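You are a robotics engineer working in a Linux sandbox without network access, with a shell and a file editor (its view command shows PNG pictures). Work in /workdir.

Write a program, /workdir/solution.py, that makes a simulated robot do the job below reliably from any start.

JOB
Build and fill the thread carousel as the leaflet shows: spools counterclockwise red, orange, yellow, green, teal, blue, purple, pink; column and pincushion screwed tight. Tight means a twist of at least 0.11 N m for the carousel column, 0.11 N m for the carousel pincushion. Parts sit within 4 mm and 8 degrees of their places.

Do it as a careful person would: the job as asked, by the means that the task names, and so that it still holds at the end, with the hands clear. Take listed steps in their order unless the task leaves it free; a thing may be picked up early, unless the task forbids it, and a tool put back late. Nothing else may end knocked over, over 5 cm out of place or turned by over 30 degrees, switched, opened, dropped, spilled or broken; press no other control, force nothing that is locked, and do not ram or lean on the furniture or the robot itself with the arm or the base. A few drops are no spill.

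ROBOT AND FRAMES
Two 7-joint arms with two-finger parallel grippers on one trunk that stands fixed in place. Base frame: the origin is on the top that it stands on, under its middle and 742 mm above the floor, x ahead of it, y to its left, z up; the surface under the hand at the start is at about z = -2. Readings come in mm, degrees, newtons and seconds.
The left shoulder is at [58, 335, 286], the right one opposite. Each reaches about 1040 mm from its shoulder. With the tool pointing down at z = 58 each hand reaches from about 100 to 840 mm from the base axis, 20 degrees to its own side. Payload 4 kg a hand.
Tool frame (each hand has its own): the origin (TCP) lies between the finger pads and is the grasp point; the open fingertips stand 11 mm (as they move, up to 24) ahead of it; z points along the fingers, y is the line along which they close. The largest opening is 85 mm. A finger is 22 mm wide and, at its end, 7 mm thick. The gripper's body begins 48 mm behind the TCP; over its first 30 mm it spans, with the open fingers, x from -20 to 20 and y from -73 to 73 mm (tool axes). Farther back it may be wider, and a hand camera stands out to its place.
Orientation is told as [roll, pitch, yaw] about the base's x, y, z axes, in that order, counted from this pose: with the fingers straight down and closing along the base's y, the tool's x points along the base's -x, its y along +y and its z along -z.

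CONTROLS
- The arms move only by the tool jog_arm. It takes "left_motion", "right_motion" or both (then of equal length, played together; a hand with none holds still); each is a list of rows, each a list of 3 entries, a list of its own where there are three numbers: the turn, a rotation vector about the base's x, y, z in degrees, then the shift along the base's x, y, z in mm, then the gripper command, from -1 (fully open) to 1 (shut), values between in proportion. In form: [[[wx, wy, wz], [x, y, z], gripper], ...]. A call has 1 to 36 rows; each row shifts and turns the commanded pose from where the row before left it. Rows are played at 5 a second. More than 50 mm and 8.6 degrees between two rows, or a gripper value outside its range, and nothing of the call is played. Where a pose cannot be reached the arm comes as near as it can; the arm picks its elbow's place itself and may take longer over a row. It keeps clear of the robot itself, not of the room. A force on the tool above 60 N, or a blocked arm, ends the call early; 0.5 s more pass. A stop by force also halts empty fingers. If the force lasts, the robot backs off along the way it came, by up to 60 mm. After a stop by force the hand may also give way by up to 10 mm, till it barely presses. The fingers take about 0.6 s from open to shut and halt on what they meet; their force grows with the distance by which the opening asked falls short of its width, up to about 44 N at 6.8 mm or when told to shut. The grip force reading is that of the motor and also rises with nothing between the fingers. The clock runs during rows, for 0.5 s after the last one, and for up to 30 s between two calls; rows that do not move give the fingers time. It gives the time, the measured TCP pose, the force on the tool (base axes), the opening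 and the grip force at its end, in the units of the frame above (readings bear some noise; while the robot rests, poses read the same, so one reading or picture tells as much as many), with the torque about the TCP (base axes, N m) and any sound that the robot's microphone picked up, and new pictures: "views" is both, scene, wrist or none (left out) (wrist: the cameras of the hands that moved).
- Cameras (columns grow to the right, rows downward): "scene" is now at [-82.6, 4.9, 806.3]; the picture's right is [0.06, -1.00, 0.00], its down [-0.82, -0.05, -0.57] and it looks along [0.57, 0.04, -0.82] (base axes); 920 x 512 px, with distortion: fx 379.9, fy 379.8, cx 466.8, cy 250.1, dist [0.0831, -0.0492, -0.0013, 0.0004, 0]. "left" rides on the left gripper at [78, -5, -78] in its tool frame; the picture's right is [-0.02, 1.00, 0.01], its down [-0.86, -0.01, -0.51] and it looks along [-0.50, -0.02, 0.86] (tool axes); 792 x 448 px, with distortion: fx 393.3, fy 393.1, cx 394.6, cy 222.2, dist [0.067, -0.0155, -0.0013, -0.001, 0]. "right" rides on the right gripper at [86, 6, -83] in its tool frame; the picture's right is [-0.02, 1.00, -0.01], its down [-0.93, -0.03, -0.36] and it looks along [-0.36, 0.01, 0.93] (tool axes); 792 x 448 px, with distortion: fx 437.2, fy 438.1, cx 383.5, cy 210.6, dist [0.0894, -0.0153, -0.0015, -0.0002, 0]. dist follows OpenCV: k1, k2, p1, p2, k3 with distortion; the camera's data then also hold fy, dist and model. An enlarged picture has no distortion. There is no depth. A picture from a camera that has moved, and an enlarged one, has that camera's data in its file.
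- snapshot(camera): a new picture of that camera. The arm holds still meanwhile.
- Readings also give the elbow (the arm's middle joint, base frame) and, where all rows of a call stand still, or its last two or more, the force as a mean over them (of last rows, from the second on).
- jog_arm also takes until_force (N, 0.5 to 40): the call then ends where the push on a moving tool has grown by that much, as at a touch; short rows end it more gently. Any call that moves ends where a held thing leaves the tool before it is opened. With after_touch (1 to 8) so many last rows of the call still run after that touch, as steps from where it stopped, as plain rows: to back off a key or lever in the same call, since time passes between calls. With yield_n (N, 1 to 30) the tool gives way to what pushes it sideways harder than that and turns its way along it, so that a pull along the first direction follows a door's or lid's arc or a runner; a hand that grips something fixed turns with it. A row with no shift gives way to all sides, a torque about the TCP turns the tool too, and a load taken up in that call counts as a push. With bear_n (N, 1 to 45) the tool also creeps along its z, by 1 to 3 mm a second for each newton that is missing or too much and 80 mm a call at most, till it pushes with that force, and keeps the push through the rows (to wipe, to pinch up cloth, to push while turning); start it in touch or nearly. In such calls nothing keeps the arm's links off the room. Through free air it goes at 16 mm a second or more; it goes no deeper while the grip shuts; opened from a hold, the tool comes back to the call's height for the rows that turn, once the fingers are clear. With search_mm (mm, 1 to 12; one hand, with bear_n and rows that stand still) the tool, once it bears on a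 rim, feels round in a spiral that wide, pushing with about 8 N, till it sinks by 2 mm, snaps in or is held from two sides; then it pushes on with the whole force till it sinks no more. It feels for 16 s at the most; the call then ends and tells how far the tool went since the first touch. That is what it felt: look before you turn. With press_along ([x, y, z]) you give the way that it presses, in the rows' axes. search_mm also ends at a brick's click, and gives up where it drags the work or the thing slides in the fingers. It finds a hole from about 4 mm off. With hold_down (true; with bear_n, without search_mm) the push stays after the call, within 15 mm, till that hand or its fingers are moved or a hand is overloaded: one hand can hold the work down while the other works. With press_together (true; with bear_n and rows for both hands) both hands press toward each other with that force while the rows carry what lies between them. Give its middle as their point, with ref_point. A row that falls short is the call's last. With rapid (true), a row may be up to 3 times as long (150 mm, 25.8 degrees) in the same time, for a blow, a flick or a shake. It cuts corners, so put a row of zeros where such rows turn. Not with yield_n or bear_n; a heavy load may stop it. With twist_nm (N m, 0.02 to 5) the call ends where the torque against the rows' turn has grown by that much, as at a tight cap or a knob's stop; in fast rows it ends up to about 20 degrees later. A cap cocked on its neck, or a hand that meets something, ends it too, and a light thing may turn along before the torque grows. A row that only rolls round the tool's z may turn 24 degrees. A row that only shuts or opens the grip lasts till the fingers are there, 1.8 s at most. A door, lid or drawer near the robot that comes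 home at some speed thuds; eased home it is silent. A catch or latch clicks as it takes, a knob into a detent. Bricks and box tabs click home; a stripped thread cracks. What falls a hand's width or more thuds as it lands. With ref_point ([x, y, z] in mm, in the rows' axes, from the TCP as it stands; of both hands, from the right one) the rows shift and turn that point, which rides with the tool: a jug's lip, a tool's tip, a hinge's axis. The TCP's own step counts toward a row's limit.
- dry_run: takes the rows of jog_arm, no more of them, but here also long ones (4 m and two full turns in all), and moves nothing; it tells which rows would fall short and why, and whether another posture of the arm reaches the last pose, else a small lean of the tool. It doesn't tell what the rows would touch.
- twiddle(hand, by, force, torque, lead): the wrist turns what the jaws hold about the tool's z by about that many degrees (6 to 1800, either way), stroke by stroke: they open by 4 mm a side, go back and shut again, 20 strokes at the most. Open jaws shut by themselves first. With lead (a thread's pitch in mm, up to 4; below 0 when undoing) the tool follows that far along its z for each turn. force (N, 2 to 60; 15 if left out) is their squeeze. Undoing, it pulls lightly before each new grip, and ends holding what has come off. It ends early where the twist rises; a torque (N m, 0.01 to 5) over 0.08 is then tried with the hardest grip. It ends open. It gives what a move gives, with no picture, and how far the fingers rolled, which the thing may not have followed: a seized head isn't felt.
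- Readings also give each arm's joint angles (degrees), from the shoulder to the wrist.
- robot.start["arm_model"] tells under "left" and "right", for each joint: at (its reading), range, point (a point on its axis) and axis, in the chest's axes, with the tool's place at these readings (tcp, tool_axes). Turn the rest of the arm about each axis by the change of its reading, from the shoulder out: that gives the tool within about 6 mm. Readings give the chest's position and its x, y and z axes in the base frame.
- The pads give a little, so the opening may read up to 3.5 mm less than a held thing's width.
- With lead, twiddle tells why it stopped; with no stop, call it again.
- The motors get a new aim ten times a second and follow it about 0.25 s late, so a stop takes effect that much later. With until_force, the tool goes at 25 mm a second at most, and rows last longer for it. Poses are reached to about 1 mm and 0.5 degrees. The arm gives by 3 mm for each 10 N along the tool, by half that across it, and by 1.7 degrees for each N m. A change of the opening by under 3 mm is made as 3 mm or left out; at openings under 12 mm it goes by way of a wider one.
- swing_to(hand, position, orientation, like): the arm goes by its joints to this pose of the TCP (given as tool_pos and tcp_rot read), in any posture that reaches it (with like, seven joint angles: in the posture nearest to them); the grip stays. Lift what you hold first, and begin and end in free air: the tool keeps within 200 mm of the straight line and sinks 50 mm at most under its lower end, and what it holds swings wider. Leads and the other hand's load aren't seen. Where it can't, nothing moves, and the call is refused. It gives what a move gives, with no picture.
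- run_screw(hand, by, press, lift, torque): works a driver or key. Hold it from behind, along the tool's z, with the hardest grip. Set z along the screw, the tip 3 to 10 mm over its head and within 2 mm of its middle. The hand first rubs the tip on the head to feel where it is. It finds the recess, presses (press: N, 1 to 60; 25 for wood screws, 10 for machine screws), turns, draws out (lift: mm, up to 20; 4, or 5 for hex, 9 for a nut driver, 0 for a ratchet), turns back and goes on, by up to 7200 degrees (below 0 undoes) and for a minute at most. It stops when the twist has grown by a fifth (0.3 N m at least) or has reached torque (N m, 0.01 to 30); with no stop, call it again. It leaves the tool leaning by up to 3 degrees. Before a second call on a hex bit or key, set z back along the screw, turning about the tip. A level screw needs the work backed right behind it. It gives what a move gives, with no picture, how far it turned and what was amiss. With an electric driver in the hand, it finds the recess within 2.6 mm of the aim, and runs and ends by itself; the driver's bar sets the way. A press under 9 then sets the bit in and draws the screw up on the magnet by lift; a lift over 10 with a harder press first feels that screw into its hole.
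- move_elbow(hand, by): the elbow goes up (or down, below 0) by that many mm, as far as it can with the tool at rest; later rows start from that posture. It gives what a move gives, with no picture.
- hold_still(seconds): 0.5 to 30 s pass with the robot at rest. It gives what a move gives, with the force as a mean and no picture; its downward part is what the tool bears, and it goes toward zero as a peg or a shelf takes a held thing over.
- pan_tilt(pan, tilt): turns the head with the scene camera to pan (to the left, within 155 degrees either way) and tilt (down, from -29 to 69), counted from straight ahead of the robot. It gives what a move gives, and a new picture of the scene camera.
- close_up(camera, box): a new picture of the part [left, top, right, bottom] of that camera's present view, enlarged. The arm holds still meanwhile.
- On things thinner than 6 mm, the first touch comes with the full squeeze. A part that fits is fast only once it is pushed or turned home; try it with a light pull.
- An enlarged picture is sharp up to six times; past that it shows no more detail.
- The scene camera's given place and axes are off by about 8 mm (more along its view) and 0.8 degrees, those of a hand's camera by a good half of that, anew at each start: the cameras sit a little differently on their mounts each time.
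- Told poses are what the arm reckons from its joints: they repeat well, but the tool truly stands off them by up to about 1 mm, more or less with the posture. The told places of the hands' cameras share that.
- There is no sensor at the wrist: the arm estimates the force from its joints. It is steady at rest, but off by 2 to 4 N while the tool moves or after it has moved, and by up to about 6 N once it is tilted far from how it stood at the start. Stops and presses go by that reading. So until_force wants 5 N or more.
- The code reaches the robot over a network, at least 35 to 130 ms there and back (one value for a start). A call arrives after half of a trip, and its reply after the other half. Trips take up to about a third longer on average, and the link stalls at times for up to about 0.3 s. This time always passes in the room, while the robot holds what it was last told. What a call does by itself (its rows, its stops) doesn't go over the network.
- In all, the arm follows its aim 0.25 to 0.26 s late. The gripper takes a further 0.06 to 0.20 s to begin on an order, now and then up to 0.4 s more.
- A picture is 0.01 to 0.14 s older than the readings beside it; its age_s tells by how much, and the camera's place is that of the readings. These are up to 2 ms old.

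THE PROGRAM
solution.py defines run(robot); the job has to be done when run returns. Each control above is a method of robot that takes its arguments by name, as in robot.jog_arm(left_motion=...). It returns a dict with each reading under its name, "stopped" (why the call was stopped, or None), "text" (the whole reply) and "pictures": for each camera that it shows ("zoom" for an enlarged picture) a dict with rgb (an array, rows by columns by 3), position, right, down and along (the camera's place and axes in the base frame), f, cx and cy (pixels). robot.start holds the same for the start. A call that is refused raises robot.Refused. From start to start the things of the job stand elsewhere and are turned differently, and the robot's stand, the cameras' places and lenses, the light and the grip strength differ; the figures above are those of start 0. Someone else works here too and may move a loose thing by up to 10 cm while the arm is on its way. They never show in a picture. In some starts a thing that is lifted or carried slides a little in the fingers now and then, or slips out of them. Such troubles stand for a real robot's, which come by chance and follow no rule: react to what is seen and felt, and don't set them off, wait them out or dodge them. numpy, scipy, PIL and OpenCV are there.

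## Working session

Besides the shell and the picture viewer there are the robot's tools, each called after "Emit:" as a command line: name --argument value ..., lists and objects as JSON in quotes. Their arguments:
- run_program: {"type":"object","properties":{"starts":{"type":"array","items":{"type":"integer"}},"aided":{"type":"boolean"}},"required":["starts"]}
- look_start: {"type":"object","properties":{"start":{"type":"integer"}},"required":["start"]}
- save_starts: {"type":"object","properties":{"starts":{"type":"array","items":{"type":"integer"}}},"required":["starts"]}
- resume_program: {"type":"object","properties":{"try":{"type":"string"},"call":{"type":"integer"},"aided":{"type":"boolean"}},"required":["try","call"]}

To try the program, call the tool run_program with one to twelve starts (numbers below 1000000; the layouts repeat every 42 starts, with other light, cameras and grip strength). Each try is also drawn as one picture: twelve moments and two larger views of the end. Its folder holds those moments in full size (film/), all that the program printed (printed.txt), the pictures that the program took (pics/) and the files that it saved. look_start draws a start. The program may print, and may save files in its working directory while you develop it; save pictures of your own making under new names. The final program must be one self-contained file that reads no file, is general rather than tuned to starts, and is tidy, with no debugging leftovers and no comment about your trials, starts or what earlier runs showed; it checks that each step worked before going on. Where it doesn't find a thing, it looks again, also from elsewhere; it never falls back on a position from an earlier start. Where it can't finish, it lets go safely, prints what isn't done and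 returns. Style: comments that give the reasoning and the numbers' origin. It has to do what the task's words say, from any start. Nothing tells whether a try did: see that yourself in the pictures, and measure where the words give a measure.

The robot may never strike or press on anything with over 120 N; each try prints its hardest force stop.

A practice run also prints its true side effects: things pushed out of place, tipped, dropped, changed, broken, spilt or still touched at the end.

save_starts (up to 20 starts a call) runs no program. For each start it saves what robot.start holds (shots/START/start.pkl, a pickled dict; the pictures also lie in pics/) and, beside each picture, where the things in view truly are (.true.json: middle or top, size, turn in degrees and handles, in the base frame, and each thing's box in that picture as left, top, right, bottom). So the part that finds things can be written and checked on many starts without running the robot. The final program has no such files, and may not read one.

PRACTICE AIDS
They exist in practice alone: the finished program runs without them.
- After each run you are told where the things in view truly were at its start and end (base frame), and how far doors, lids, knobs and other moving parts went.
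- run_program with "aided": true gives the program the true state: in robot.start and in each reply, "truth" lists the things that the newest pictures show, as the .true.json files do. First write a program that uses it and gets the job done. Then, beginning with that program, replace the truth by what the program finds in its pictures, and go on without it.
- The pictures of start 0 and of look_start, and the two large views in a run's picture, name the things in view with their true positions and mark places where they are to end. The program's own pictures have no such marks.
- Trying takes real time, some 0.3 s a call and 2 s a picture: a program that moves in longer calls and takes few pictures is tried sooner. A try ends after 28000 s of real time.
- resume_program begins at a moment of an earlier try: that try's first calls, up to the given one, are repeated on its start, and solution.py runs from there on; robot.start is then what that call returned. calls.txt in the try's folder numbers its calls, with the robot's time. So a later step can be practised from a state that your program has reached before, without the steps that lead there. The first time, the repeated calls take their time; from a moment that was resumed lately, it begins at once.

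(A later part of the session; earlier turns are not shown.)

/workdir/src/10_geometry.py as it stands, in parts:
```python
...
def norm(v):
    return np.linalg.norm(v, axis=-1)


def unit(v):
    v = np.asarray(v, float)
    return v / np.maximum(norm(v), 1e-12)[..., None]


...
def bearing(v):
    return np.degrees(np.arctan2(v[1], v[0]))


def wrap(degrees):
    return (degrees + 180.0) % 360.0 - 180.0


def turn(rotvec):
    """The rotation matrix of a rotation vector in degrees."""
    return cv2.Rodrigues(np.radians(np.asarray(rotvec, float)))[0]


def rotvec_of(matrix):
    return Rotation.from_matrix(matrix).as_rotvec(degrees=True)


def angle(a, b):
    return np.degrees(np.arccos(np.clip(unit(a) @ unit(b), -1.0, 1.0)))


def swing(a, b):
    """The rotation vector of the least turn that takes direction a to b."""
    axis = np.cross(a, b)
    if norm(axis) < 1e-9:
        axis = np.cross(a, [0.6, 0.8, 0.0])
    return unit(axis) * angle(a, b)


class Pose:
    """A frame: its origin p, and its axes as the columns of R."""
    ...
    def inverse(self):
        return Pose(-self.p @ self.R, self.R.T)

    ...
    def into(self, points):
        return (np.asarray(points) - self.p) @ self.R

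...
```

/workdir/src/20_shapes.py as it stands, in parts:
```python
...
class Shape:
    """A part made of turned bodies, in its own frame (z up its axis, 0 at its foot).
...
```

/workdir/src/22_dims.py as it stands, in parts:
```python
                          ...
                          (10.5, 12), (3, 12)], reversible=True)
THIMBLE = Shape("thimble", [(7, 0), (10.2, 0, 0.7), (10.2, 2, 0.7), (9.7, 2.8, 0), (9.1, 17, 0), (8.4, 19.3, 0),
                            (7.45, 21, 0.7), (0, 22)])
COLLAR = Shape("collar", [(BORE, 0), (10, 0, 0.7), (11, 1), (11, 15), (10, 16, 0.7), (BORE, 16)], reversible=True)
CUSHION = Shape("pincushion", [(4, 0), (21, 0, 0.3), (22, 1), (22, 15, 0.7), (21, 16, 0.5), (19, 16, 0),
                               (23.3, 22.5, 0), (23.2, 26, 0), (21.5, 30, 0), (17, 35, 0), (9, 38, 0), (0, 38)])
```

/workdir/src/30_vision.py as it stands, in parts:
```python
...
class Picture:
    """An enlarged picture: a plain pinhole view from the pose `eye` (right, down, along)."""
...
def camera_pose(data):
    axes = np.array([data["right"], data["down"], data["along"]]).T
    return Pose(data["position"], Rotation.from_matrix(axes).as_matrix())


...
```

```bash
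cd /workdir; python3 - <<'E'
s=open('src/22_dims.py').read()
i=s.index('THIMBLE =');j=s.index('COLLAR =');k=s.index('CUSHION =')
s=s[:i]+'''THIMBLE = Shape("thimble", [(7, 0), (10.1, 0, 0.7), (10.2, 2.2, 0.7), (9.4, 2.8, 0), (9, 17.1, 0),
                            (7.45, 20.8, 0.7), (0, 22)])
'''+s[j:k]+'''CUSHION = Shape("pincushion", [(4, 0), (21.2, 0, 0.3), (22.2, 1), (22.2, 15, 0.7), (21.2, 16, 0.5), (19, 16, 0),
                               (23.9, 22.5, 0), (22.4, 29, 0), (16.8, 34, 0), (9, 36.2, 0), (0, 36.2)])

'''
open('src/22_dims.py','w').write(s)
E
cat > src/40_robot.py <<'E'

# ---------------------------------------------------------------- the robot

class Trouble(Exception):
    """A step did not work out; the job takes stock and tries again."""


DOWN = np.diag([-1.0, 1.0, -1.0])         # the tool's axes at roll = pitch = yaw = 0
UPPER_ARM, FOREARM, HAND = 421, 314, 310  # mm between the joints, from robot.start["arm_model"]
WIDEST = 85.0


def attitude(yaw, back=UP):
    """The tool's axes at this yaw, with the wrist in the direction `back` from the fingers."""
    return turn(swing(UP, back)) @ turn(UP * yaw) @ DOWN


def lean_and_yaw(R):
    lean = swing(UP, -R[:, 2])
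    return lean, bearing((turn(-lean) @ R @ DOWN)[:, 0])


class Camera:
    """Takes enlarged pictures. `error` leads from its told pose to its true one."""

    def __init__(self, robot, name):
        self.robot, self.name = robot, name
        self.lens = robot.start["pictures"][name]
        self.size = np.array(self.lens["rgb"].shape[1::-1])
        self.told = camera_pose(self.lens)
        self.error = Pose()

    def shoot(self, points):
        """A picture just wide enough for these points, enlarged six times at most."""
        q = (self.told @ self.error).into(points)
        flat = np.clip(q[:, :2] / np.maximum(q[:, 2:], 1.0), -1.3, 1.3)
        r2 = np.minimum((flat ** 2).sum(1, keepdims=True), 1.5)
        k1, k2 = self.lens["dist"][:2]
        pixels = flat * (1 + k1 * r2 + k2 * r2 ** 2) * self.lens["f"] + [self.lens["cx"], self.lens["cy"]]
        low, high = np.clip(pixels.min(0), 0, self.size), np.clip(pixels.max(0), 0, self.size)
        half = self.size / 2 * np.clip(((high - low) / self.size).max(), 1 / 6, 1.0)
        centre = np.clip((low + high) / 2, half, self.size - half)
        box = np.r_[centre - half, centre + half].round(2).tolist()
        return Picture(self.robot.close_up(camera=self.name, box=box)["pictures"]["zoom"], self.error)


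def ball(centre, radius):
    return centre + radius * unit([d for d in itertools.product((-1, 0, 1), repeat=3) if any(d)])


class Arm:
    """One arm with its gripper and camera. `aim` is the commanded pose, `tool` the measured one."""

    def __init__(self, robot, side):
        self.robot, self.side = robot, side
        self.sign = 1 if side == "left" else -1
        self.shoulder = np.add(robot.start["chest position"], robot.start["arm_model"][side]["point"][1])
        self.camera = Camera(robot, side)
        self.mount = Pose()
        self.read(robot.start)
        self.mount = self.tool.inverse() @ camera_pose(self.camera.lens)
        self.read(robot.start)
        self.aim, self.grip = self.tool, -1.0

    def read(self, reply):
        def get(name):
            return np.array(reply[f"{self.side}_{name}"], float)
        self.tool = Pose(get("tool_pos"), Rotation.from_euler("xyz", get("tcp_rot"), degrees=True).as_matrix() @ DOWN)
        self.opening, self.force, self.torque = float(get("opening")), get("wrist_force"), get("torque")
        self.joints, self.elbow = get("joint angles"), get("elbow")
        self.camera.told = self.tool @ self.mount
        return reply

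    @property
    def eye(self):
        """The camera's true pose in the tool frame."""
        return self.mount @ self.camera.error

    def posture(self, tool):
        """Elbow, wrist, wrist bend and wrist twist (joints 6 and 7) with the elbow straight up."""
        wrist = tool.p - HAND * tool.axis
        span = min(norm(wrist - self.shoulder), UPPER_ARM + FOREARM - 0.1)
        out = unit(wrist - self.shoulder)
        foot = (span ** 2 + UPPER_ARM ** 2 - FOREARM ** 2) / (2 * span)
        elbow = self.shoulder + foot * out + np.sqrt(max(UPPER_ARM ** 2 - foot ** 2, 0)) * unit(UP - out * out[2])
        forearm = unit(wrist - elbow)
        return elbow, wrist, angle(forearm, tool.axis), bearing(forearm @ tool.R)

    def ease(self, tool):
        """How far the pose is from the arm's limits: 1 or more is comfortable, under 0 out of reach.
        The joints end at 735 mm of stretch, 117 degrees of bend and 175 of twist."""
        _, wrist, bend, twist = self.posture(tool)
        span = norm(wrist - self.shoulder)
        return min((722 - span) / 30, (span - 270) / 50, (112 - bend) / 10, (bend - 15) / 15, (165 - abs(twist)) / 25)

    def way(self, start, end, stride=40.0):
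        """Poses from one to the other, a row apart, turning the way that the wrist allows."""
        (lean0, yaw0), (lean1, yaw1) = lean_and_yaw(start.R), lean_and_yaw(end.R)
        free = self.posture(end)[3] - self.posture(start)[3]
        free += bearing(end.p - self.shoulder) - bearing(start.p - self.shoulder)
        spin = free + wrap(yaw1 - yaw0 - free)
        # The pace swells and fades (1.4 times the mean at most); a row may turn 8.6 degrees.
        count = int(1.4 * max(norm(end.p - start.p) / stride, np.hypot(spin, 1.5 * norm(lean1 - lean0)) / 7.5)) + 1
        time = np.arange(1, count + 1) / count
        return [Pose(start.p + s * (end.p - start.p),
                     turn(lean0 + s * (lean1 - lean0)) @ turn(UP * (yaw0 + s * spin)) @ DOWN)
                for s in time - 0.4 * np.sin(2 * np.pi * time) / (2 * np.pi)]

    def play(self, poses, **options):
        """Plays the poses as rows. Tells whether they all ran, with no stop and none out of reach."""
        for first in range(0, len(poses), 36):
            chunk = poses[first:first + 36]
            rows = [[rotvec_of(b.R @ a.R.T).tolist(), (b.p - a.p).tolist(), self.grip]
                    for a, b in zip([self.aim] + chunk, chunk)]
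            self.reply = self.read(self.robot.jog_arm(**{f"{self.side}_motion": rows}, **options))
            self.aim = chunk[-1]
            short = self.reply["stopped"] or "out of reach" in self.reply["text"]
            # A stop resets the commanded pose; in free air the arm is within 1 mm and 0.5 degrees of it.
            if short or norm(self.aim.p - self.tool.p) > 4 or norm(rotvec_of(self.aim.R.T @ self.tool.R)) > 2:
                self.aim = self.tool
                return False
        return True

    def go(self, *targets, stride=40.0, **options):
        poses = []
        for target in targets:
            poses += self.way(poses[-1] if poses else self.aim, target, stride)
        return self.play(poses, **options)

    def move(self, *targets, stride=40.0):
        """A move through free air, ending at rest so that pictures agree with the readings."""
        if not self.go(*targets, targets[-1], stride=stride):
            raise Trouble(f"the {self.side} hand did not get to {targets[-1].p.round()}")

    def jaws(self, opening):
        self.grip = float(np.clip(1 - 2 * opening / WIDEST, -1, 1))
        self.play([self.aim] * 2)

    def raise_elbow(self):
        """The elbow drifts sideways over many moves; up is where `posture` expects it."""
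        elbow = self.posture(self.tool)[0]
        if norm(elbow - self.elbow) > 90:
            self.read(self.robot.move_elbow(hand=self.side, by=float(elbow[2] - self.elbow[2] + 5)))

    def view(self, point, distance, twist=0.0, back=UP):
        """The tool pose that puts the point in the middle of the picture, at that distance."""
        R = attitude(bearing(point - self.shoulder) + 180 + twist, back)
        return Pose(point - R @ self.eye.out(UP * distance), R)

    def shoot(self, points):
        picture = self.camera.shoot(points)
        return picture

E
cat > build.sh <<'E'
#!/bin/bash
# build.sh [dev tail]  -> solution.py
cd /workdir; cat src/[0-9]*.py "$@" > solution.py; python3 -m py_compile solution.py && wc -l solution.py
E
cat > tail_grip.py <<'E'
import pickle
def run(robot):
    np.set_printoptions(precision=1,suppress=True,linewidth=170)
    L,R=Arm(robot,'left'),Arm(robot,'right');log=[]
    def keep(tag,p,**k): log.append(dict(tag=tag,data=dict(rgb=p.rgb,f=p.f,cx=p.centre[0],cy=p.centre[1],position=p.told.p,right=p.told.R[:,0],down=p.told.R[:,1],along=p.told.R[:,2]),**k))
    R.move(Pose([480,-150,300],attitude(270)))
    L.move(Pose([480,230,150],attitude(90)))
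    c=np.array([480,230,200.])
    R.move(R.view(c,330,70,unit([0,-1,.45])))
    print(R.joints,R.elbow,R.posture(R.tool))
    for o in(85,60,45,32,20,0):
        L.jaws(o);keep('front',R.shoot(ball(c,85)),tool=(L.tool.p,L.tool.R),o=L.opening)
        keep('own',L.shoot(ball(L.tool.p,150)),tool=(L.tool.p,L.tool.R),o=L.opening)
    L.jaws(32)
    keep('frontwide',R.shoot(ball(c,200)),tool=(L.tool.p,L.tool.R),o=L.opening)
    for y in(180,270):
        L.move(Pose([480,230,150],attitude(y)));print(L.joints,L.elbow,L.posture(L.tool))
        keep('side',R.shoot(ball(c,85)),tool=(L.tool.p,L.tool.R),o=L.opening)
        keep('sidewide',R.shoot(ball(c,200)),tool=(L.tool.p,L.tool.R),o=L.opening)
    S=Camera(robot,'scene')
    keep('scene',S.shoot(ball(L.tool.p+[0,0,110],160)),tool=(L.tool.p,L.tool.R),o=L.opening)
    R.move(Pose([450,-250,200],attitude(30,unit([-.5,-.3,1]))));print(R.joints,R.elbow,R.posture(R.tool))
    R.move(Pose([500,-200,200],attitude(60)));print(R.joints,R.elbow,R.posture(R.tool),R.tool.p)
    r=R.read(robot.move_elbow(hand='right',by=100));print(r['text']);print(R.joints,R.elbow,R.posture(R.tool),R.tool.p)
    R.move(Pose([500,-200,200],attitude(330)));print(R.joints,R.elbow,R.posture(R.tool),R.tool.p)
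    r=R.read(robot.move_elbow(hand='right',by=15));print(r['time'],R.joints,R.elbow,R.posture(R.tool),R.tool.p)
    pickle.dump(log,open('grip.pkl','wb'))
E
chmod +x build.sh; ./build.sh tail_grip.py
```

```text
598 solution.py
```

Emit:
run_program --starts '[6]' --aided true

```text
start 6: the program ran to its end; ended at 61 s after 37 calls; force stops 0; side effects: none; picture: runs/008_start6/film.png
truly, at the start (base frame, mm): carousel base middle [446.0, -5.0, 42.0], turned -79.0 degrees; bearing ring middle [652.0, -308.0, 11.0], turned 154.0 degrees; large turntable middle [447.0, -322.0, 25.0], turned 81.0 degrees; carousel spool middle [598.0, 129.0, 27.0], turned 90.0 degrees; carousel spool middle [512.0, 135.0, 27.0], turned 142.0 degrees; carousel spool middle [604.0, 322.0, 27.0], turned 73.0 degrees; carousel spool middle [462.0, 159.0, 27.0], turned -176.0 degrees; carousel spool middle [626.0, 34.0, 27.0], turned -60.0 degrees; carousel spool middle [575.0, 185.0, 27.0], turned -161.0 degrees; carousel spool middle [506.0, 189.0, 27.0], turned -135.0 degrees; carousel spool middle [547.0, 283.0, 27.0], turned 112.0 degrees; small turntable middle [383.0, 299.0, 19.0], turned 38.0 degrees; carousel bobbin middle [440.0, 98.0, 11.0], turned 155.0 degrees; carousel thimble middle [612.0, -40.0, 16.0], turned 3.0 degrees; carousel bobbin middle [490.0, -180.0, 11.0], turned 144.0 degrees; carousel thimble middle [465.0, 360.0, 16.0], turned 173.0 degrees
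truly, at the end (base frame, mm): carousel base middle [446.0, -5.0, 42.0], turned -79.0 degrees; bearing ring middle [652.0, -308.0, 11.0], turned 154.0 degrees; large turntable middle [447.0, -322.0, 25.0], turned 81.0 degrees; carousel spool middle [598.0, 129.0, 27.0], turned 90.0 degrees; carousel spool middle [512.0, 135.0, 27.0], turned 142.0 degrees; carousel spool middle [604.0, 322.0, 27.0], turned 73.0 degrees; carousel spool middle [462.0, 159.0, 27.0], turned -176.0 degrees; carousel spool middle [626.0, 34.0, 27.0], turned -60.0 degrees; carousel spool middle [575.0, 185.0, 27.0], turned -161.0 degrees; carousel spool middle [506.0, 189.0, 27.0], turned -135.0 degrees; carousel spool middle [547.0, 283.0, 27.0], turned 112.0 degrees; small turntable middle [383.0, 299.0, 19.0], turned 38.0 degrees; carousel bobbin middle [440.0, 98.0, 11.0], turned 155.0 degrees; carousel thimble middle [612.0, -40.0, 16.0], turned 3.0 degrees; carousel bobbin middle [490.0, -180.0, 11.0], turned 144.0 degrees; carousel thimble middle [465.0, 360.0, 16.0], turned 173.0 degrees
[-29.6  40.2 -67.3 110.4 -49.6  29.7 142. ] [ 288.2 -470.   610.9] (array([ 214. , -294.8,  675. ]), array([ 433.3, -237.5,  457.7]), np.float64(63.136401756887075), np.float64(162.04141778388572))
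[ 14.2  26.9   1.6 102.9  -1.   50.2 -12.4] [245.9 287.9 660.9] (array([245.4, 288.7, 660. ]), array([480.4, 230.4, 460.1]), np.float64(50.46149362014117), np.float64(14.030797113052294))
[ 30.7  28.   24.9 103.5 -14.4  51.7 -89.6] [234.9 233.1 656. ] (array([245.4, 288.4, 660. ]), array([480.4, 229.7, 460.2]), np.float64(50.518119919459686), np.float64(104.30533278167094))
[  -5.5    6.9   -5.7  131.8  -44.7   20.6 -110.5] [ 108.9 -339.8  704.1] (array([ 108.8, -334.4,  703.7]), array([ 316.8, -330.4,  468.5]), np.float64(20.63838360301542), np.float64(-111.00754554536539))
[  17.1   26.2    1.3   93.1   -0.7   61.  -135.7] [ 238.9 -280.1  663. ] (array([ 238.7, -280.4,  662.4]), array([ 501.4, -200.3,  510.2]), np.float64(61.21686158378426), np.float64(-137.02588824654882)) [ 500.2 -200.2  200.2]
time: 48.2
left_tool_pos: [480.5, 230.2, 150.4]
left_tcp_rot: [0.0, 0.1, -89.9]
left_wrist_force: [0.3, 0.8, 0.7]
left_torque: [0.04, 0.13, -0.11]
left_opening: 31.9
left_finger_force: 0.1
left_joint angles: [30.7, 28.0, 24.9, 103.4, -14.4, 51.8, -89.5]
left_elbow: [234.9, 233.1, 656.0]
right_tool_pos: [500.1, -200.3, 200.4]
right_tcp_rot: [0.1, 0.1, 59.9]
right_wrist_force: [0.0, -1.1, -0.7]
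right_torque: [0.18, -0.01, 0.04]
right_opening: 85.2
right_finger_force: 0.1
right_joint angles: [17.1, 26.1, 1.3, 93.1, -0.7, 60.9, -135.7]
right_elbow: [239.1, -280.8, 663.9]
right hand out of reach, approached as far as the arm can: row 1
chest position: [-0.1, 0.0, 285.7]
chest axes: [[1.0, 0.0, 0.0], [0.0, 1.0, 0.0], [0.0, 0.0, 1.0]]
head pan, tilt: [-9.5, 56.6]
[  17.1   26.1    1.3   93.1   -0.7   60.9 -135.7] [ 239.1 -280.8  663.9] (array([ 238.2, -280.4,  662.6]), array([ 500.8, -200.1,  510.4]), np.float64(61.14146542295065), np.float64(-137.10696937190463)) [ 500.1 -200.3  200.4]
[-22.   43.6 -67.9  91.9  41.6  73.4  97.1] [ 320.9 -446.1  595. ] (array([ 237.7, -281.1,  663. ]), array([ 500.2, -201.5,  510.3]), np.float64(60.82542120314754), np.float64(133.25162424219786)) [ 500.3 -200.3  200.3]
61.0 [-20.   40.4 -61.9  91.9  37.2  70.7 100.9] [ 309.  -430.   609.9] (array([ 237.5, -280.9,  663. ]), array([ 500. , -201. ,  510.4]), np.float64(60.84377483342354), np.float64(133.101663778305)) [ 500.3 -200.5  200.4]
```

```bash
cd /workdir && ls && wc -l src/*.py && cat build.sh dev.py
```

```text
__pycache__
build.sh
data
dev.py
mont.py
pics
rect.py
runs
shots
showtruth.py
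solution.py
src
start0
t1.py
t2.py
t3.py
t4.py
t5.py
tail_grip.py
tune.py
    8 src/00_head.py
   84 src/10_geometry.py
  103 src/20_shapes.py
   29 src/22_dims.py
  194 src/30_vision.py
  153 src/40_robot.py
  571 total
#!/bin/bash
# build.sh [dev tail]  -> solution.py
cd /workdir; cat src/[0-9]*.py "$@" > solution.py; python3 -m py_compile solution.py && wc -l solution.py
import glob,pickle,time,sys
import numpy as np
np.set_printoptions(precision=2,suppress=True,linewidth=170)
for _f in sorted(glob.glob('/workdir/src/[0-8]*.py')):
    exec(compile(open(_f).read(),_f,'exec'))
def draw(pic,items,up=1,im=None,col=(0,255,0)):
    if im is None: im=cv2.resize(pic.rgb,None,fx=up,fy=up,interpolation=cv2.INTER_CUBIC)
    for sh,pose in items:
        o,px,n,w=trace(pic,sh,pose,6/up)
        for u in px: cv2.circle(im,tuple(np.round(((u+.5)*up-.5)*16).astype(int).tolist()),12,col,-1,cv2.LINE_AA,4)
    return im
def crop(pic,im,sh,pose,size=380,k=1.15):
    up=im.shape[0]/pic.rgb.shape[0]
    m=pose.out(sh.middle);c=(pic.project(m)+.5)*up;r=sh.reach*pic.scale(m)*up*k;s=size/2/r
    if s<.8: im=cv2.GaussianBlur(im,(0,0),.35/s)
    return cv2.warpAffine(im,np.array([[s,0,size/2-c[0]*s],[0,s,size/2-c[1]*s]]),(size,size),flags=cv2.INTER_CUBIC)
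def label(im,t):
    im=np.ascontiguousarray(im)
    for k,l in enumerate(t.split('\n')):
        cv2.putText(im,l,(3,13+14*k),0,.42,(0,0,0),3);cv2.putText(im,l,(3,13+14*k),0,.42,(255,255,255),1)
    return im
def sheet(ims,cols,out='/workdir/pics/m.png'):
    h=max(i.shape[0] for i in ims);w=max(i.shape[1] for i in ims)
    M=np.zeros((h*((len(ims)+cols-1)//cols),w*cols,3),np.uint8)
    for k,i in enumerate(ims): M[k//cols*h:k//cols*h+i.shape[0],k%cols*w:k%cols*w+i.shape[1]]=i
    cv2.imwrite(out,M[...,::-1])
```

```bash
cd /workdir && cat src/00_head.py src/10_geometry.py src/20_shapes.py src/22_dims.py
```

```text
"""Builds and fills the thread carousel."""
import itertools

import cv2
import numpy as np
from scipy.optimize import least_squares, linear_sum_assignment
from scipy.spatial.transform import Rotation


# ---------------------------------------------------------------- geometry

UP = np.array([0.0, 0.0, 1.0])


def norm(v):
    return np.linalg.norm(v, axis=-1)


def unit(v):
    v = np.asarray(v, float)
    return v / np.maximum(norm(v), 1e-12)[..., None]


def level(degrees):
    """The level direction with this bearing."""
    a = np.radians(degrees)
    return np.stack([np.cos(a), np.sin(a), np.zeros_like(a)], -1)


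def bearing(v):
    return np.degrees(np.arctan2(v[1], v[0]))


def wrap(degrees):
    return (degrees + 180.0) % 360.0 - 180.0


def turn(rotvec):
    """The rotation matrix of a rotation vector in degrees."""
    return cv2.Rodrigues(np.radians(np.asarray(rotvec, float)))[0]


def rotvec_of(matrix):
    return Rotation.from_matrix(matrix).as_rotvec(degrees=True)


def angle(a, b):
    return np.degrees(np.arccos(np.clip(unit(a) @ unit(b), -1.0, 1.0)))


def swing(a, b):
    """The rotation vector of the least turn that takes direction a to b."""
    axis = np.cross(a, b)
    if norm(axis) < 1e-9:
        axis = np.cross(a, [0.6, 0.8, 0.0])
    return unit(axis) * angle(a, b)


class Pose:
    """A frame: its origin p, and its axes as the columns of R."""

    def __init__(self, p=(0.0, 0.0, 0.0), R=np.eye(3)):
        self.p = np.array(p, float)
        self.R = R

    def __matmul__(self, other):
        return Pose(self.out(other.p), self.R @ other.R)

    def inverse(self):
        return Pose(-self.p @ self.R, self.R.T)

    def out(self, points):
        return np.asarray(points) @ self.R.T + self.p

    def into(self, points):
        return (np.asarray(points) - self.p) @ self.R

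    def shifted(self, by):
        return Pose(self.p + by, self.R)

    def turned(self, rotvec, about):
        R = turn(rotvec)
        return Pose(about + R @ (self.p - about), R @ self.R)

    @property
    def axis(self):
        return self.R[:, 2]

    @property
    def tilt(self):
        return angle(self.axis, UP)


# ---------------------------------------------------------------- the parts

class Shape:
    """A part made of turned bodies, in its own frame (z up its axis, 0 at its foot).

    A profile lists (radius, height) from the foot's inside, outwards, up and in again.
    A third number weighs how plainly that rim shows as a line (1 if left out).
    `pegs` are further bodies, each as (x, y, profile).
    """

    def __init__(self, name, profile, pegs=(), period=0, reversible=False):
        self.name, self.pegs, self.period, self.reversible = name, pegs, period, reversible
        rims, walls = [], []
        for x, y, points in [(0.0, 0.0, profile), *pegs]:
            rz = np.array([p[:2] for p in points], float)
            normals = unit(np.diff(rz, axis=0)[:, ::-1] * [1, -1])
            below, above = np.vstack([normals[:1], normals]), np.vstack([normals, normals[-1:]])
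            rims += [(x, y, *p[:2], (*p, 1.0)[2], *a, *b) for p, a, b in zip(points, below, above)]
            walls += [(x, y, *a, *b) for a, b in zip(rz, np.roll(rz, -1, 0))]
        self.rims, self.walls = np.array(rims), np.array(walls)
        self.profile = np.array([p[:2] for p in profile], float)
        self.radius, self.height = self.profile[:, 0].max(), self.rims[:, 3].max()
        self.middle = UP * self.height / 2
        self.reach = np.hypot(self.radius, self.height / 2)
        self.skin = self._skin(3.0 if self.radius < 30 else 5.0)

    def _skin(self, step):
        """Points all over the surface, for clearances."""
        points = []
        for x, y, r0, z0, r1, z1 in self.walls:
            count = int(np.ceil(np.hypot(r1 - r0, z1 - z0) / step))
            for share in np.arange(count) / max(count, 1):
                r, z = r0 + share * (r1 - r0), z0 + share * (z1 - z0)
                around = np.linspace(0, 360, int(2 * np.pi * r / step) + 3, endpoint=False)
                points.append(level(around) * r + [x, y, z])
        return np.vstack(points)

    def hides(self, points, eye):
        """Which of the points (own frame) this shape hides from the eye: rays against cones."""
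        x, y, r0, z0, r1, z1 = self.walls.T
        ray = eye - points
        px, py, pz = points[:, :1] - x, points[:, 1:2] - y, points[:, 2:]
        dz = np.where(np.abs(ray[:, 2:]) < 1e-3, 1e-3, ray[:, 2:])
        # At the share s of a wall's length, the ray is at the wall's height for t = t0 + s t1.
        t0, t1 = (z0 - pz) / dz, (z1 - z0) / dz
        ax, ay, bx, by = px + t0 * ray[:, :1], py + t0 * ray[:, 1:2], t1 * ray[:, :1], t1 * ray[:, 1:2]
        a = bx * bx + by * by - (r1 - r0) ** 2
        b = ax * bx + ay * by - r0 * (r1 - r0)
        square = b * b - a * (ax * ax + ay * ay - r0 * r0)
        root, a = np.sqrt(np.maximum(square, 0)), np.where(np.abs(a) < 1e-9, 1e-9, a)
        hidden = False
        for s in ((-b + root) / a, (-b - root) / a):
            t = t0 + s * t1
            hidden = hidden | (square > 0) & (s >= 0) & (s <= 1) & (t > 0) & (t < 1)
        return hidden.any(1)

    def outline(self, eye, step):
        """The lines seen from the eye (own frame), as points, tangents and weights."""
        rims = self.rims[self.rims[:, 2] > 0]
        counts = np.maximum(6, 2 * np.pi * rims[:, 2] / step).astype(int)
        x, y, r, z, weight, ar, az, br, bz = np.repeat(rims, counts, 0).T
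        out = level(np.concatenate([np.arange(n) * 360.0 / n for n in counts]))
        points = [out * r[:, None] + np.c_[x, y, z]]
        tangents = [out[:, [1, 0, 2]] * [-1, 1, 0]]
        below, above = out * ar[:, None] + UP * az[:, None], out * br[:, None] + UP * bz[:, None]
        normals = [unit(below + above)]
        # Even a smooth rim shows where the surface turns away from the eye.
        fold = (below * (eye - points[0])).sum(1) * (above * (eye - points[0])).sum(1) < 0
        weights = [np.maximum(weight, 0.6 * fold)]
        # A wall shows as the two lines along which the sight grazes it.
        x, y, r0, z0, r1, z1 = self.walls[self.walls[:, 5] - self.walls[:, 3] > 1.5].T
        slope = (r1 - r0) / (z1 - z0)
        cosine = (r0 + slope * (eye[2] - z0)) / (np.hypot(eye[0] - x, eye[1] - y) + 1e-9)
        counts = np.where(np.abs(cosine) < 0.9, np.round((z1 - z0) * norm(unit(eye)[:2]) / step), 0)
        i = np.repeat(np.arange(len(x)), counts.astype(int))
        rise = (np.arange(len(i)) - np.searchsorted(i, i) + 0.5) / counts[i] * (z1 - z0)[i]
        for side in (-1, 1):
            out = level(np.degrees(np.arctan2(eye[1] - y, eye[0] - x)[i] + side * np.arccos(cosine[i])))
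            points.append(out * (r0[i] + slope[i] * rise)[:, None] + np.c_[x[i], y[i], z0[i] + rise])
            tangents.append(unit(out * slope[i, None] + UP))
            normals.append(out)
            weights.append(np.ones(len(i)))
        points, tangents, normals, weights = map(np.concatenate, (points, tangents, normals, weights))
        seen = weights > 0
        seen[seen] = ~self.hides((points + 0.05 * normals)[seen], eye)
        return points[seen], tangents[seen], weights[seen]

    def lowest(self, R):
        """The height of the lowest point over the origin, when turned by R."""
        x, y, r, z = self.rims[:, :4].T
        return np.min(np.c_[x, y, z] @ R[2] - r * np.hypot(R[2, 0], R[2, 1]))


def circle_of(profile, radius, bearings):
    return [(*(level(b) * radius)[:2], profile) for b in bearings]


def stud(top):
    """The end of a 10 mm spindle: 12 mm of M8 thread, both steps chamfered."""
    return [(5, top - 13, 0.5), (4, top - 12, 0.5), (3.9, top - 1.2, 0.5), (3, top), (0, top)]


# Sizes in mm, measured on the parts with calibrated hand cameras.
BORE = 5.3
BASE = Shape("base", [(0, 0), (70, 0, 0.3), (70, 10), (66, 14, 0), (58, 15), (54, 20), (5, 20, 0.3), *stud(75)])
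RING = Shape("bearing ring", [(BORE, 0, 0.5), (16, 0, 0.5), (17, 1), (17, 11), (16, 12, 0.5), (BORE, 12)],
             reversible=True)
LARGE = Shape("large turntable",
              [(BORE, 0, 0.3), (89, 0, 0), (90, 1, 0.4), (90, 7), (89, 8, 0.6), (20, 8, 0.2), (18, 10, 0),
               (18, 29), (17, 30, 0.6), (BORE, 30, 2)],
              circle_of([(2.9, 8, 0.4), (2.9, 38.8, 0.7), (1.75, 40, 0.7), (0, 40)], 68, range(0, 360, 45)),
              period=45)
SPOOL = Shape("spool", [(3.3, 0), (4.55, -0.1), (12.4, -0.1), (15, 0, 0.7), (15.5, 1, 0.4), (15.5, 3, 0.7),
                        (14.4, 4.6, 0.5), (14.4, 39.4, 0.5), (15.5, 41, 0.7), (15.5, 43, 0.4), (15, 44, 0.7),
                        (12.4, 44.1), (4.55, 44.1), (3.3, 44)], reversible=True)
COLUMN = Shape("column", [(4, 0), (12.2, 0, 0.3), (13, 0.8, 0.7), (13, 22, 0.3), (11.7, 23.5, 0), (13, 25, 0.3),
                          (13, 49), (12, 50, 0.7), (5, 50, 0.5), *stud(106)])
SMALL = Shape("small turntable",
              [(BORE, 0, 0.3), (59, 0, 0), (60, 1, 0.4), (60, 7), (59, 8, 0.6), (20, 8, 0.2), (18, 10, 0),
               (18, 27), (17, 28, 0.6), (BORE, 28, 2)],
              circle_of([(2.7, 8, 0.4), (2.7, 24, 0.7), (1.7, 25, 0.7), (0, 25)], 44, (0, 120, 240))
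              + circle_of([(6.2, 8, 0.4), (6.2, 22), (4.2, 24, 0.7), (0, 24)], 44, (60, 180, 300)),
              period=120)
BOBBIN = Shape("bobbin", [(3, 0), (10.5, 0), (10.5, 1, 0.5), (9.7, 1, 0.4), (9.7, 11, 0.4), (10.5, 11, 0.5),
                          (10.5, 12), (3, 12)], reversible=True)
THIMBLE = Shape("thimble", [(7, 0), (10.1, 0, 0.7), (10.2, 2.2, 0.7), (9.4, 2.8, 0), (9, 17.1, 0),
                            (7.45, 20.8, 0.7), (0, 22)])
COLLAR = Shape("collar", [(BORE, 0), (10, 0, 0.7), (11, 1), (11, 15), (10, 16, 0.7), (BORE, 16)], reversible=True)
CUSHION = Shape("pincushion", [(4, 0), (21.2, 0, 0.3), (22.2, 1), (22.2, 15, 0.7), (21.2, 16, 0.5), (19, 16, 0),
                               (23.9, 22.5, 0), (22.4, 29, 0), (16.8, 34, 0), (9, 36.2, 0), (0, 36.2)])
```

```bash
cd /workdir && cat src/30_vision.py
```

```text
# ---------------------------------------------------------------- seeing

class Picture:
    """An enlarged picture: a plain pinhole view from the pose `eye` (right, down, along)."""

    def __init__(self, data, error=Pose()):
        self.rgb = data["rgb"]
        self.f, self.centre = data["f"], np.array([data["cx"], data["cy"]])
        self.size = np.array(self.rgb.shape[1::-1])
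        self.told = camera_pose(data)
        self.eye = self.told @ error
        self.covered = np.zeros(self.rgb.shape[:2], np.uint8)
        self._tones, self._strokes = {}, {}

    def project(self, points):
        q = self.eye.into(points)
        return q[..., :2] / np.maximum(q[..., 2:], 1.0) * self.f + self.centre

    def ray(self, pixels):
        q = (np.asarray(pixels) - self.centre) / self.f
        return q @ self.eye.R[:, :2].T + self.eye.axis

    def on_level(self, pixels, z):
        ray = self.ray(pixels)
        return self.eye.p + ray * (z - self.eye.p[2]) / ray[..., 2:]

    def scale(self, point):
        """Pixels to the millimetre at that point."""
        return self.f / max(self.eye.into(point)[2], 1.0)

    def shows(self, pixels):
        inside = ((pixels > 3) & (pixels < self.size - 4)).all(-1)
        u, v = np.clip(pixels, 0, self.size - 1).astype(int).T
        return inside & (self.covered[v, u] == 0)

    def cover(self, points):
        """Marks what lies behind a convex body with these corners as not to be used."""
        hull = cv2.convexHull(np.clip(self.project(points), -2e4, 2e4).astype(np.int32))
        cv2.fillConvexPoly(self.covered, hull, 1)

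    def tones(self, shrink=1):
        """Log brightness, so that an edge counts the same in the shade as in the light."""
        if shrink not in self._tones:
            smooth = cv2.GaussianBlur(self.rgb.astype(np.float32), (0, 0), 0.5 * shrink + 0.3)
            self._tones[shrink] = np.log(smooth + 30.0)
        return self._tones[shrink]

    def strokes(self, shrink):
        """Edge directions as doubled angles, of length 1 on a clear edge, on a coarser grid."""
        if shrink not in self._strokes:
            tones = self.tones(shrink)[::shrink, ::shrink]
            gx, gy = (cv2.Scharr(tones, -1, *d) / 32 for d in ((1, 0), (0, 1)))
            field = np.dstack([(gx * gx - gy * gy).mean(2), 2 * (gx * gy).mean(2)])
            field /= (gx * gx + gy * gy).mean(2)[..., None] + FAINT ** 2
            field[self.covered[::shrink, ::shrink] > 0] = 0
            self._strokes[shrink] = field
        return self._strokes[shrink]


def camera_pose(data):
    axes = np.array([data["right"], data["down"], data["along"]]).T
    return Pose(data["position"], Rotation.from_matrix(axes).as_matrix())


FAINT = 0.015  # slope of log brightness per pixel that just stands out from the grain


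def trace(picture, shape, pose, spacing, others=()):
    """The shape's lines in the picture: own points, pixels, normals and weights."""
    step = spacing / picture.scale(pose.out(shape.middle))
    own, tangents, weights = shape.outline(pose.into(picture.eye.p), step)
    points = pose.out(own)
    pixels = picture.project(points)
    along = picture.project(pose.out(own + 0.01 * step * tangents)) - pixels
    seen = picture.shows(pixels)
    for other, at in others:
        if in_line(picture.eye.p, pose.out(shape.middle), shape.reach, at.out(other.middle), other.reach):
            seen[seen] = ~other.hides(at.into(points[seen]), at.into(picture.eye.p))
    weights = weights * np.minimum(norm(along) / (0.01 * spacing), 1.0)
    return own[seen], pixels[seen], unit(along[seen, ::-1] * [1, -1]), weights[seen]


def in_line(eye, far, far_size, near, near_size):
    """Whether a ball at `near` can hide some of a ball at `far`."""
    sight = unit(far - eye)
    depth = (near - eye) @ sight
    return (0 < depth < norm(far - eye) + far_size + near_size
            and norm(near - eye - depth * sight) < far_size + near_size)


def edges_across(picture, pixels, normals, span):
    """Up to five edges on each normal within `span` pixels: their offsets and how sure (0..1)."""
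    shrink = max(1, int(span / 10))
    offsets = np.arange(-int(span / shrink) - 2, int(span / shrink) + 3) * shrink
    tangents = normals[:, ::-1] * [1, -1]
    line = pixels[:, None] + offsets[:, None] * normals[:, None]
    left, mid, right = (
        cv2.remap(picture.tones(shrink), (line + k * shrink * tangents[:, None]).astype(np.float32),
                  None, cv2.INTER_LINEAR, borderMode=cv2.BORDER_REPLICATE) for k in (-1.5, 0, 1.5))
    mean = (left + mid + right) / 3
    across = (((mean[:, 2:] - mean[:, :-2]) / 2) ** 2).mean(2)
    along = (((right - left)[:, 1:-1] / 3) ** 2).mean(2)
    slope = np.sqrt(across)
    a, b, c = slope[:, :-2], slope[:, 1:-1], slope[:, 2:]
    sure = (across / (across + 8 * along + FAINT ** 2))[:, 1:-1] ** 2 * ((b > a) & (b >= c))
    where = offsets[2:-2] + shrink * np.clip((c - a) / (2 * (2 * b - a - c) + 1e-9), -0.5, 0.5)
    best = np.argsort(-sure / (1 + np.abs(where) / span), 1)[:, :5]
    return np.take_along_axis(where, best, 1), np.take_along_axis(sure, best, 1)


class Fit:
    """A pose found in pictures. `score` is the share of the shape's lines that lie on edges,
    `length` how much line was in view (mm), and `matches` holds, for each picture, the
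    matched points with their normals, their places along these, and their weights."""

    def __init__(self, shape, pose, score=0.0, length=0.0, matches=()):
        self.shape, self.pose, self.score, self.length, self.matches = shape, pose, score, length, matches


def refine(pictures, shape, pose, slack=2.0, tilt=20.0, height=20.0, others=(), prior=None):
    """Draws the shape's lines onto the edges of the pictures, from up to `slack` mm away.

    `tilt` (degrees) and `height` (mm) tell how far the pose is expected to differ in these
    from `prior`, which is the starting pose unless given.
    """
    prior = prior or pose
    stiffness = np.diag(1 / np.array([tilt, tilt, 30.0, 30.0, 30.0, height]) ** 2)
    finest = max(picture.scale(pose.out(shape.middle)) for picture in pictures)
    rounds = max(2, int(np.log2(max(slack * finest, 1.0))) + 1)
    for blur in np.geomspace(slack, 1.0 / finest, rounds).tolist() + [1.0 / finest]:
        middle = pose.out(shape.middle)
        found = []
        for picture in pictures:
            scale = picture.scale(middle)
            spacing = np.clip(scale * shape.reach / 30, 3.0, 8.0)
            own, pixels, normals, weights = trace(picture, shape, pose, spacing, others)
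            if len(own) < 12:
                continue
            width = max(blur * scale, 1.0)
            points = pose.out(own)
            q = picture.eye.into(points)
            pull = np.c_[normals, -(normals * q[:, :2]).sum(1) / q[:, 2]] * picture.f / q[:, 2:]
            pull = pull @ picture.eye.R.T
            jacobian = np.c_[np.radians(np.cross(points - middle, pull)), pull]
            found.append((jacobian, *edges_across(picture, pixels, normals, 2.5 * width), weights,
                          np.full(len(own), width), weights * spacing / scale,
                          own, normals, (pixels * normals).sum(1)))
        if not found:
            return Fit(shape, pose)
        jacobian, offsets, sure, weights, widths, lengths, own, normals, places = map(np.concatenate, zip(*found))
        drift = np.r_[swing(prior.axis, pose.axis), middle - prior.out(shape.middle)]
        step = np.zeros(6)
        for narrowing in (1.0, 1.0, 0.85, 0.85, 0.7, 0.7):
            width = np.maximum(widths * narrowing, 1.0)
            near = sure * np.exp(-0.5 * ((offsets - (jacobian @ step)[:, None]) / width[:, None]) ** 2)
            aim = (near * offsets).sum(1) / (near.sum(1) + 1e-9)
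            trust = weights * near.max(1)
            # Neighbouring points share their errors, so a point counts as a tenth of a measurement.
            weighted = jacobian.T * (0.1 * trust / width ** 2)
            step = np.linalg.solve(weighted @ jacobian + stiffness, weighted @ aim - stiffness @ drift)
        if not shape.period:
            step[:3] -= pose.axis * (step[:3] @ pose.axis)
        pose = pose.turned(step[:3], middle).shifted(step[3:])
    return Fit(shape, pose, trust.sum() / weights.sum(), lengths.sum(), (own, normals, places + aim, trust))


def sweep(picture, shape, pose, span, grain, others=()):
    """Slides the shape's lines over the picture by up to `span` mm, in steps of about
    `grain` mm. Gives the map of their agreement with its edges, and its step in pixels."""
    scale = picture.scale(pose.out(shape.middle))
    shrink = max(1, int(round(scale * grain)))
    reach = int(span * scale / shrink) + 1
    _, pixels, normals, weights = trace(picture, shape, pose, 1.5 * shrink, others)
    if len(pixels) < 12:
        return np.zeros((1, 1)), shrink
    cells = np.round(pixels / shrink).astype(int)
    low, high = cells.min(0), cells.max(0) + 1
    stencil = np.zeros((*(high - low)[::-1], 2), np.float32)
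    nx, ny = normals.T
    np.add.at(stencil, tuple((cells - low).T[::-1]), np.c_[nx * nx - ny * ny, 2 * nx * ny] * weights[:, None])
    field = cv2.copyMakeBorder(picture.strokes(shrink), *[reach + 1] * 4, cv2.BORDER_CONSTANT)
    window = field[low[1] + 1:high[1] + 2 * reach + 1, low[0] + 1:high[0] + 2 * reach + 1]
    return cv2.matchTemplate(window, stencil, cv2.TM_CCORR) / weights.sum(), shrink


def slide(picture, shape, pose, span, grain=1.0, others=()):
    """The best agreement of a sweep, and the pose, at the same height, that has it."""
    agreement, shrink = sweep(picture, shape, pose, span, grain, others)
    _, best, _, cell = cv2.minMaxLoc(agreement)
    middle = pose.out(shape.middle)
    pixel = picture.project(middle) + (np.array(cell) - len(agreement) // 2) * shrink
    return best, pose.shifted(picture.on_level(pixel, middle[2]) - middle)
```

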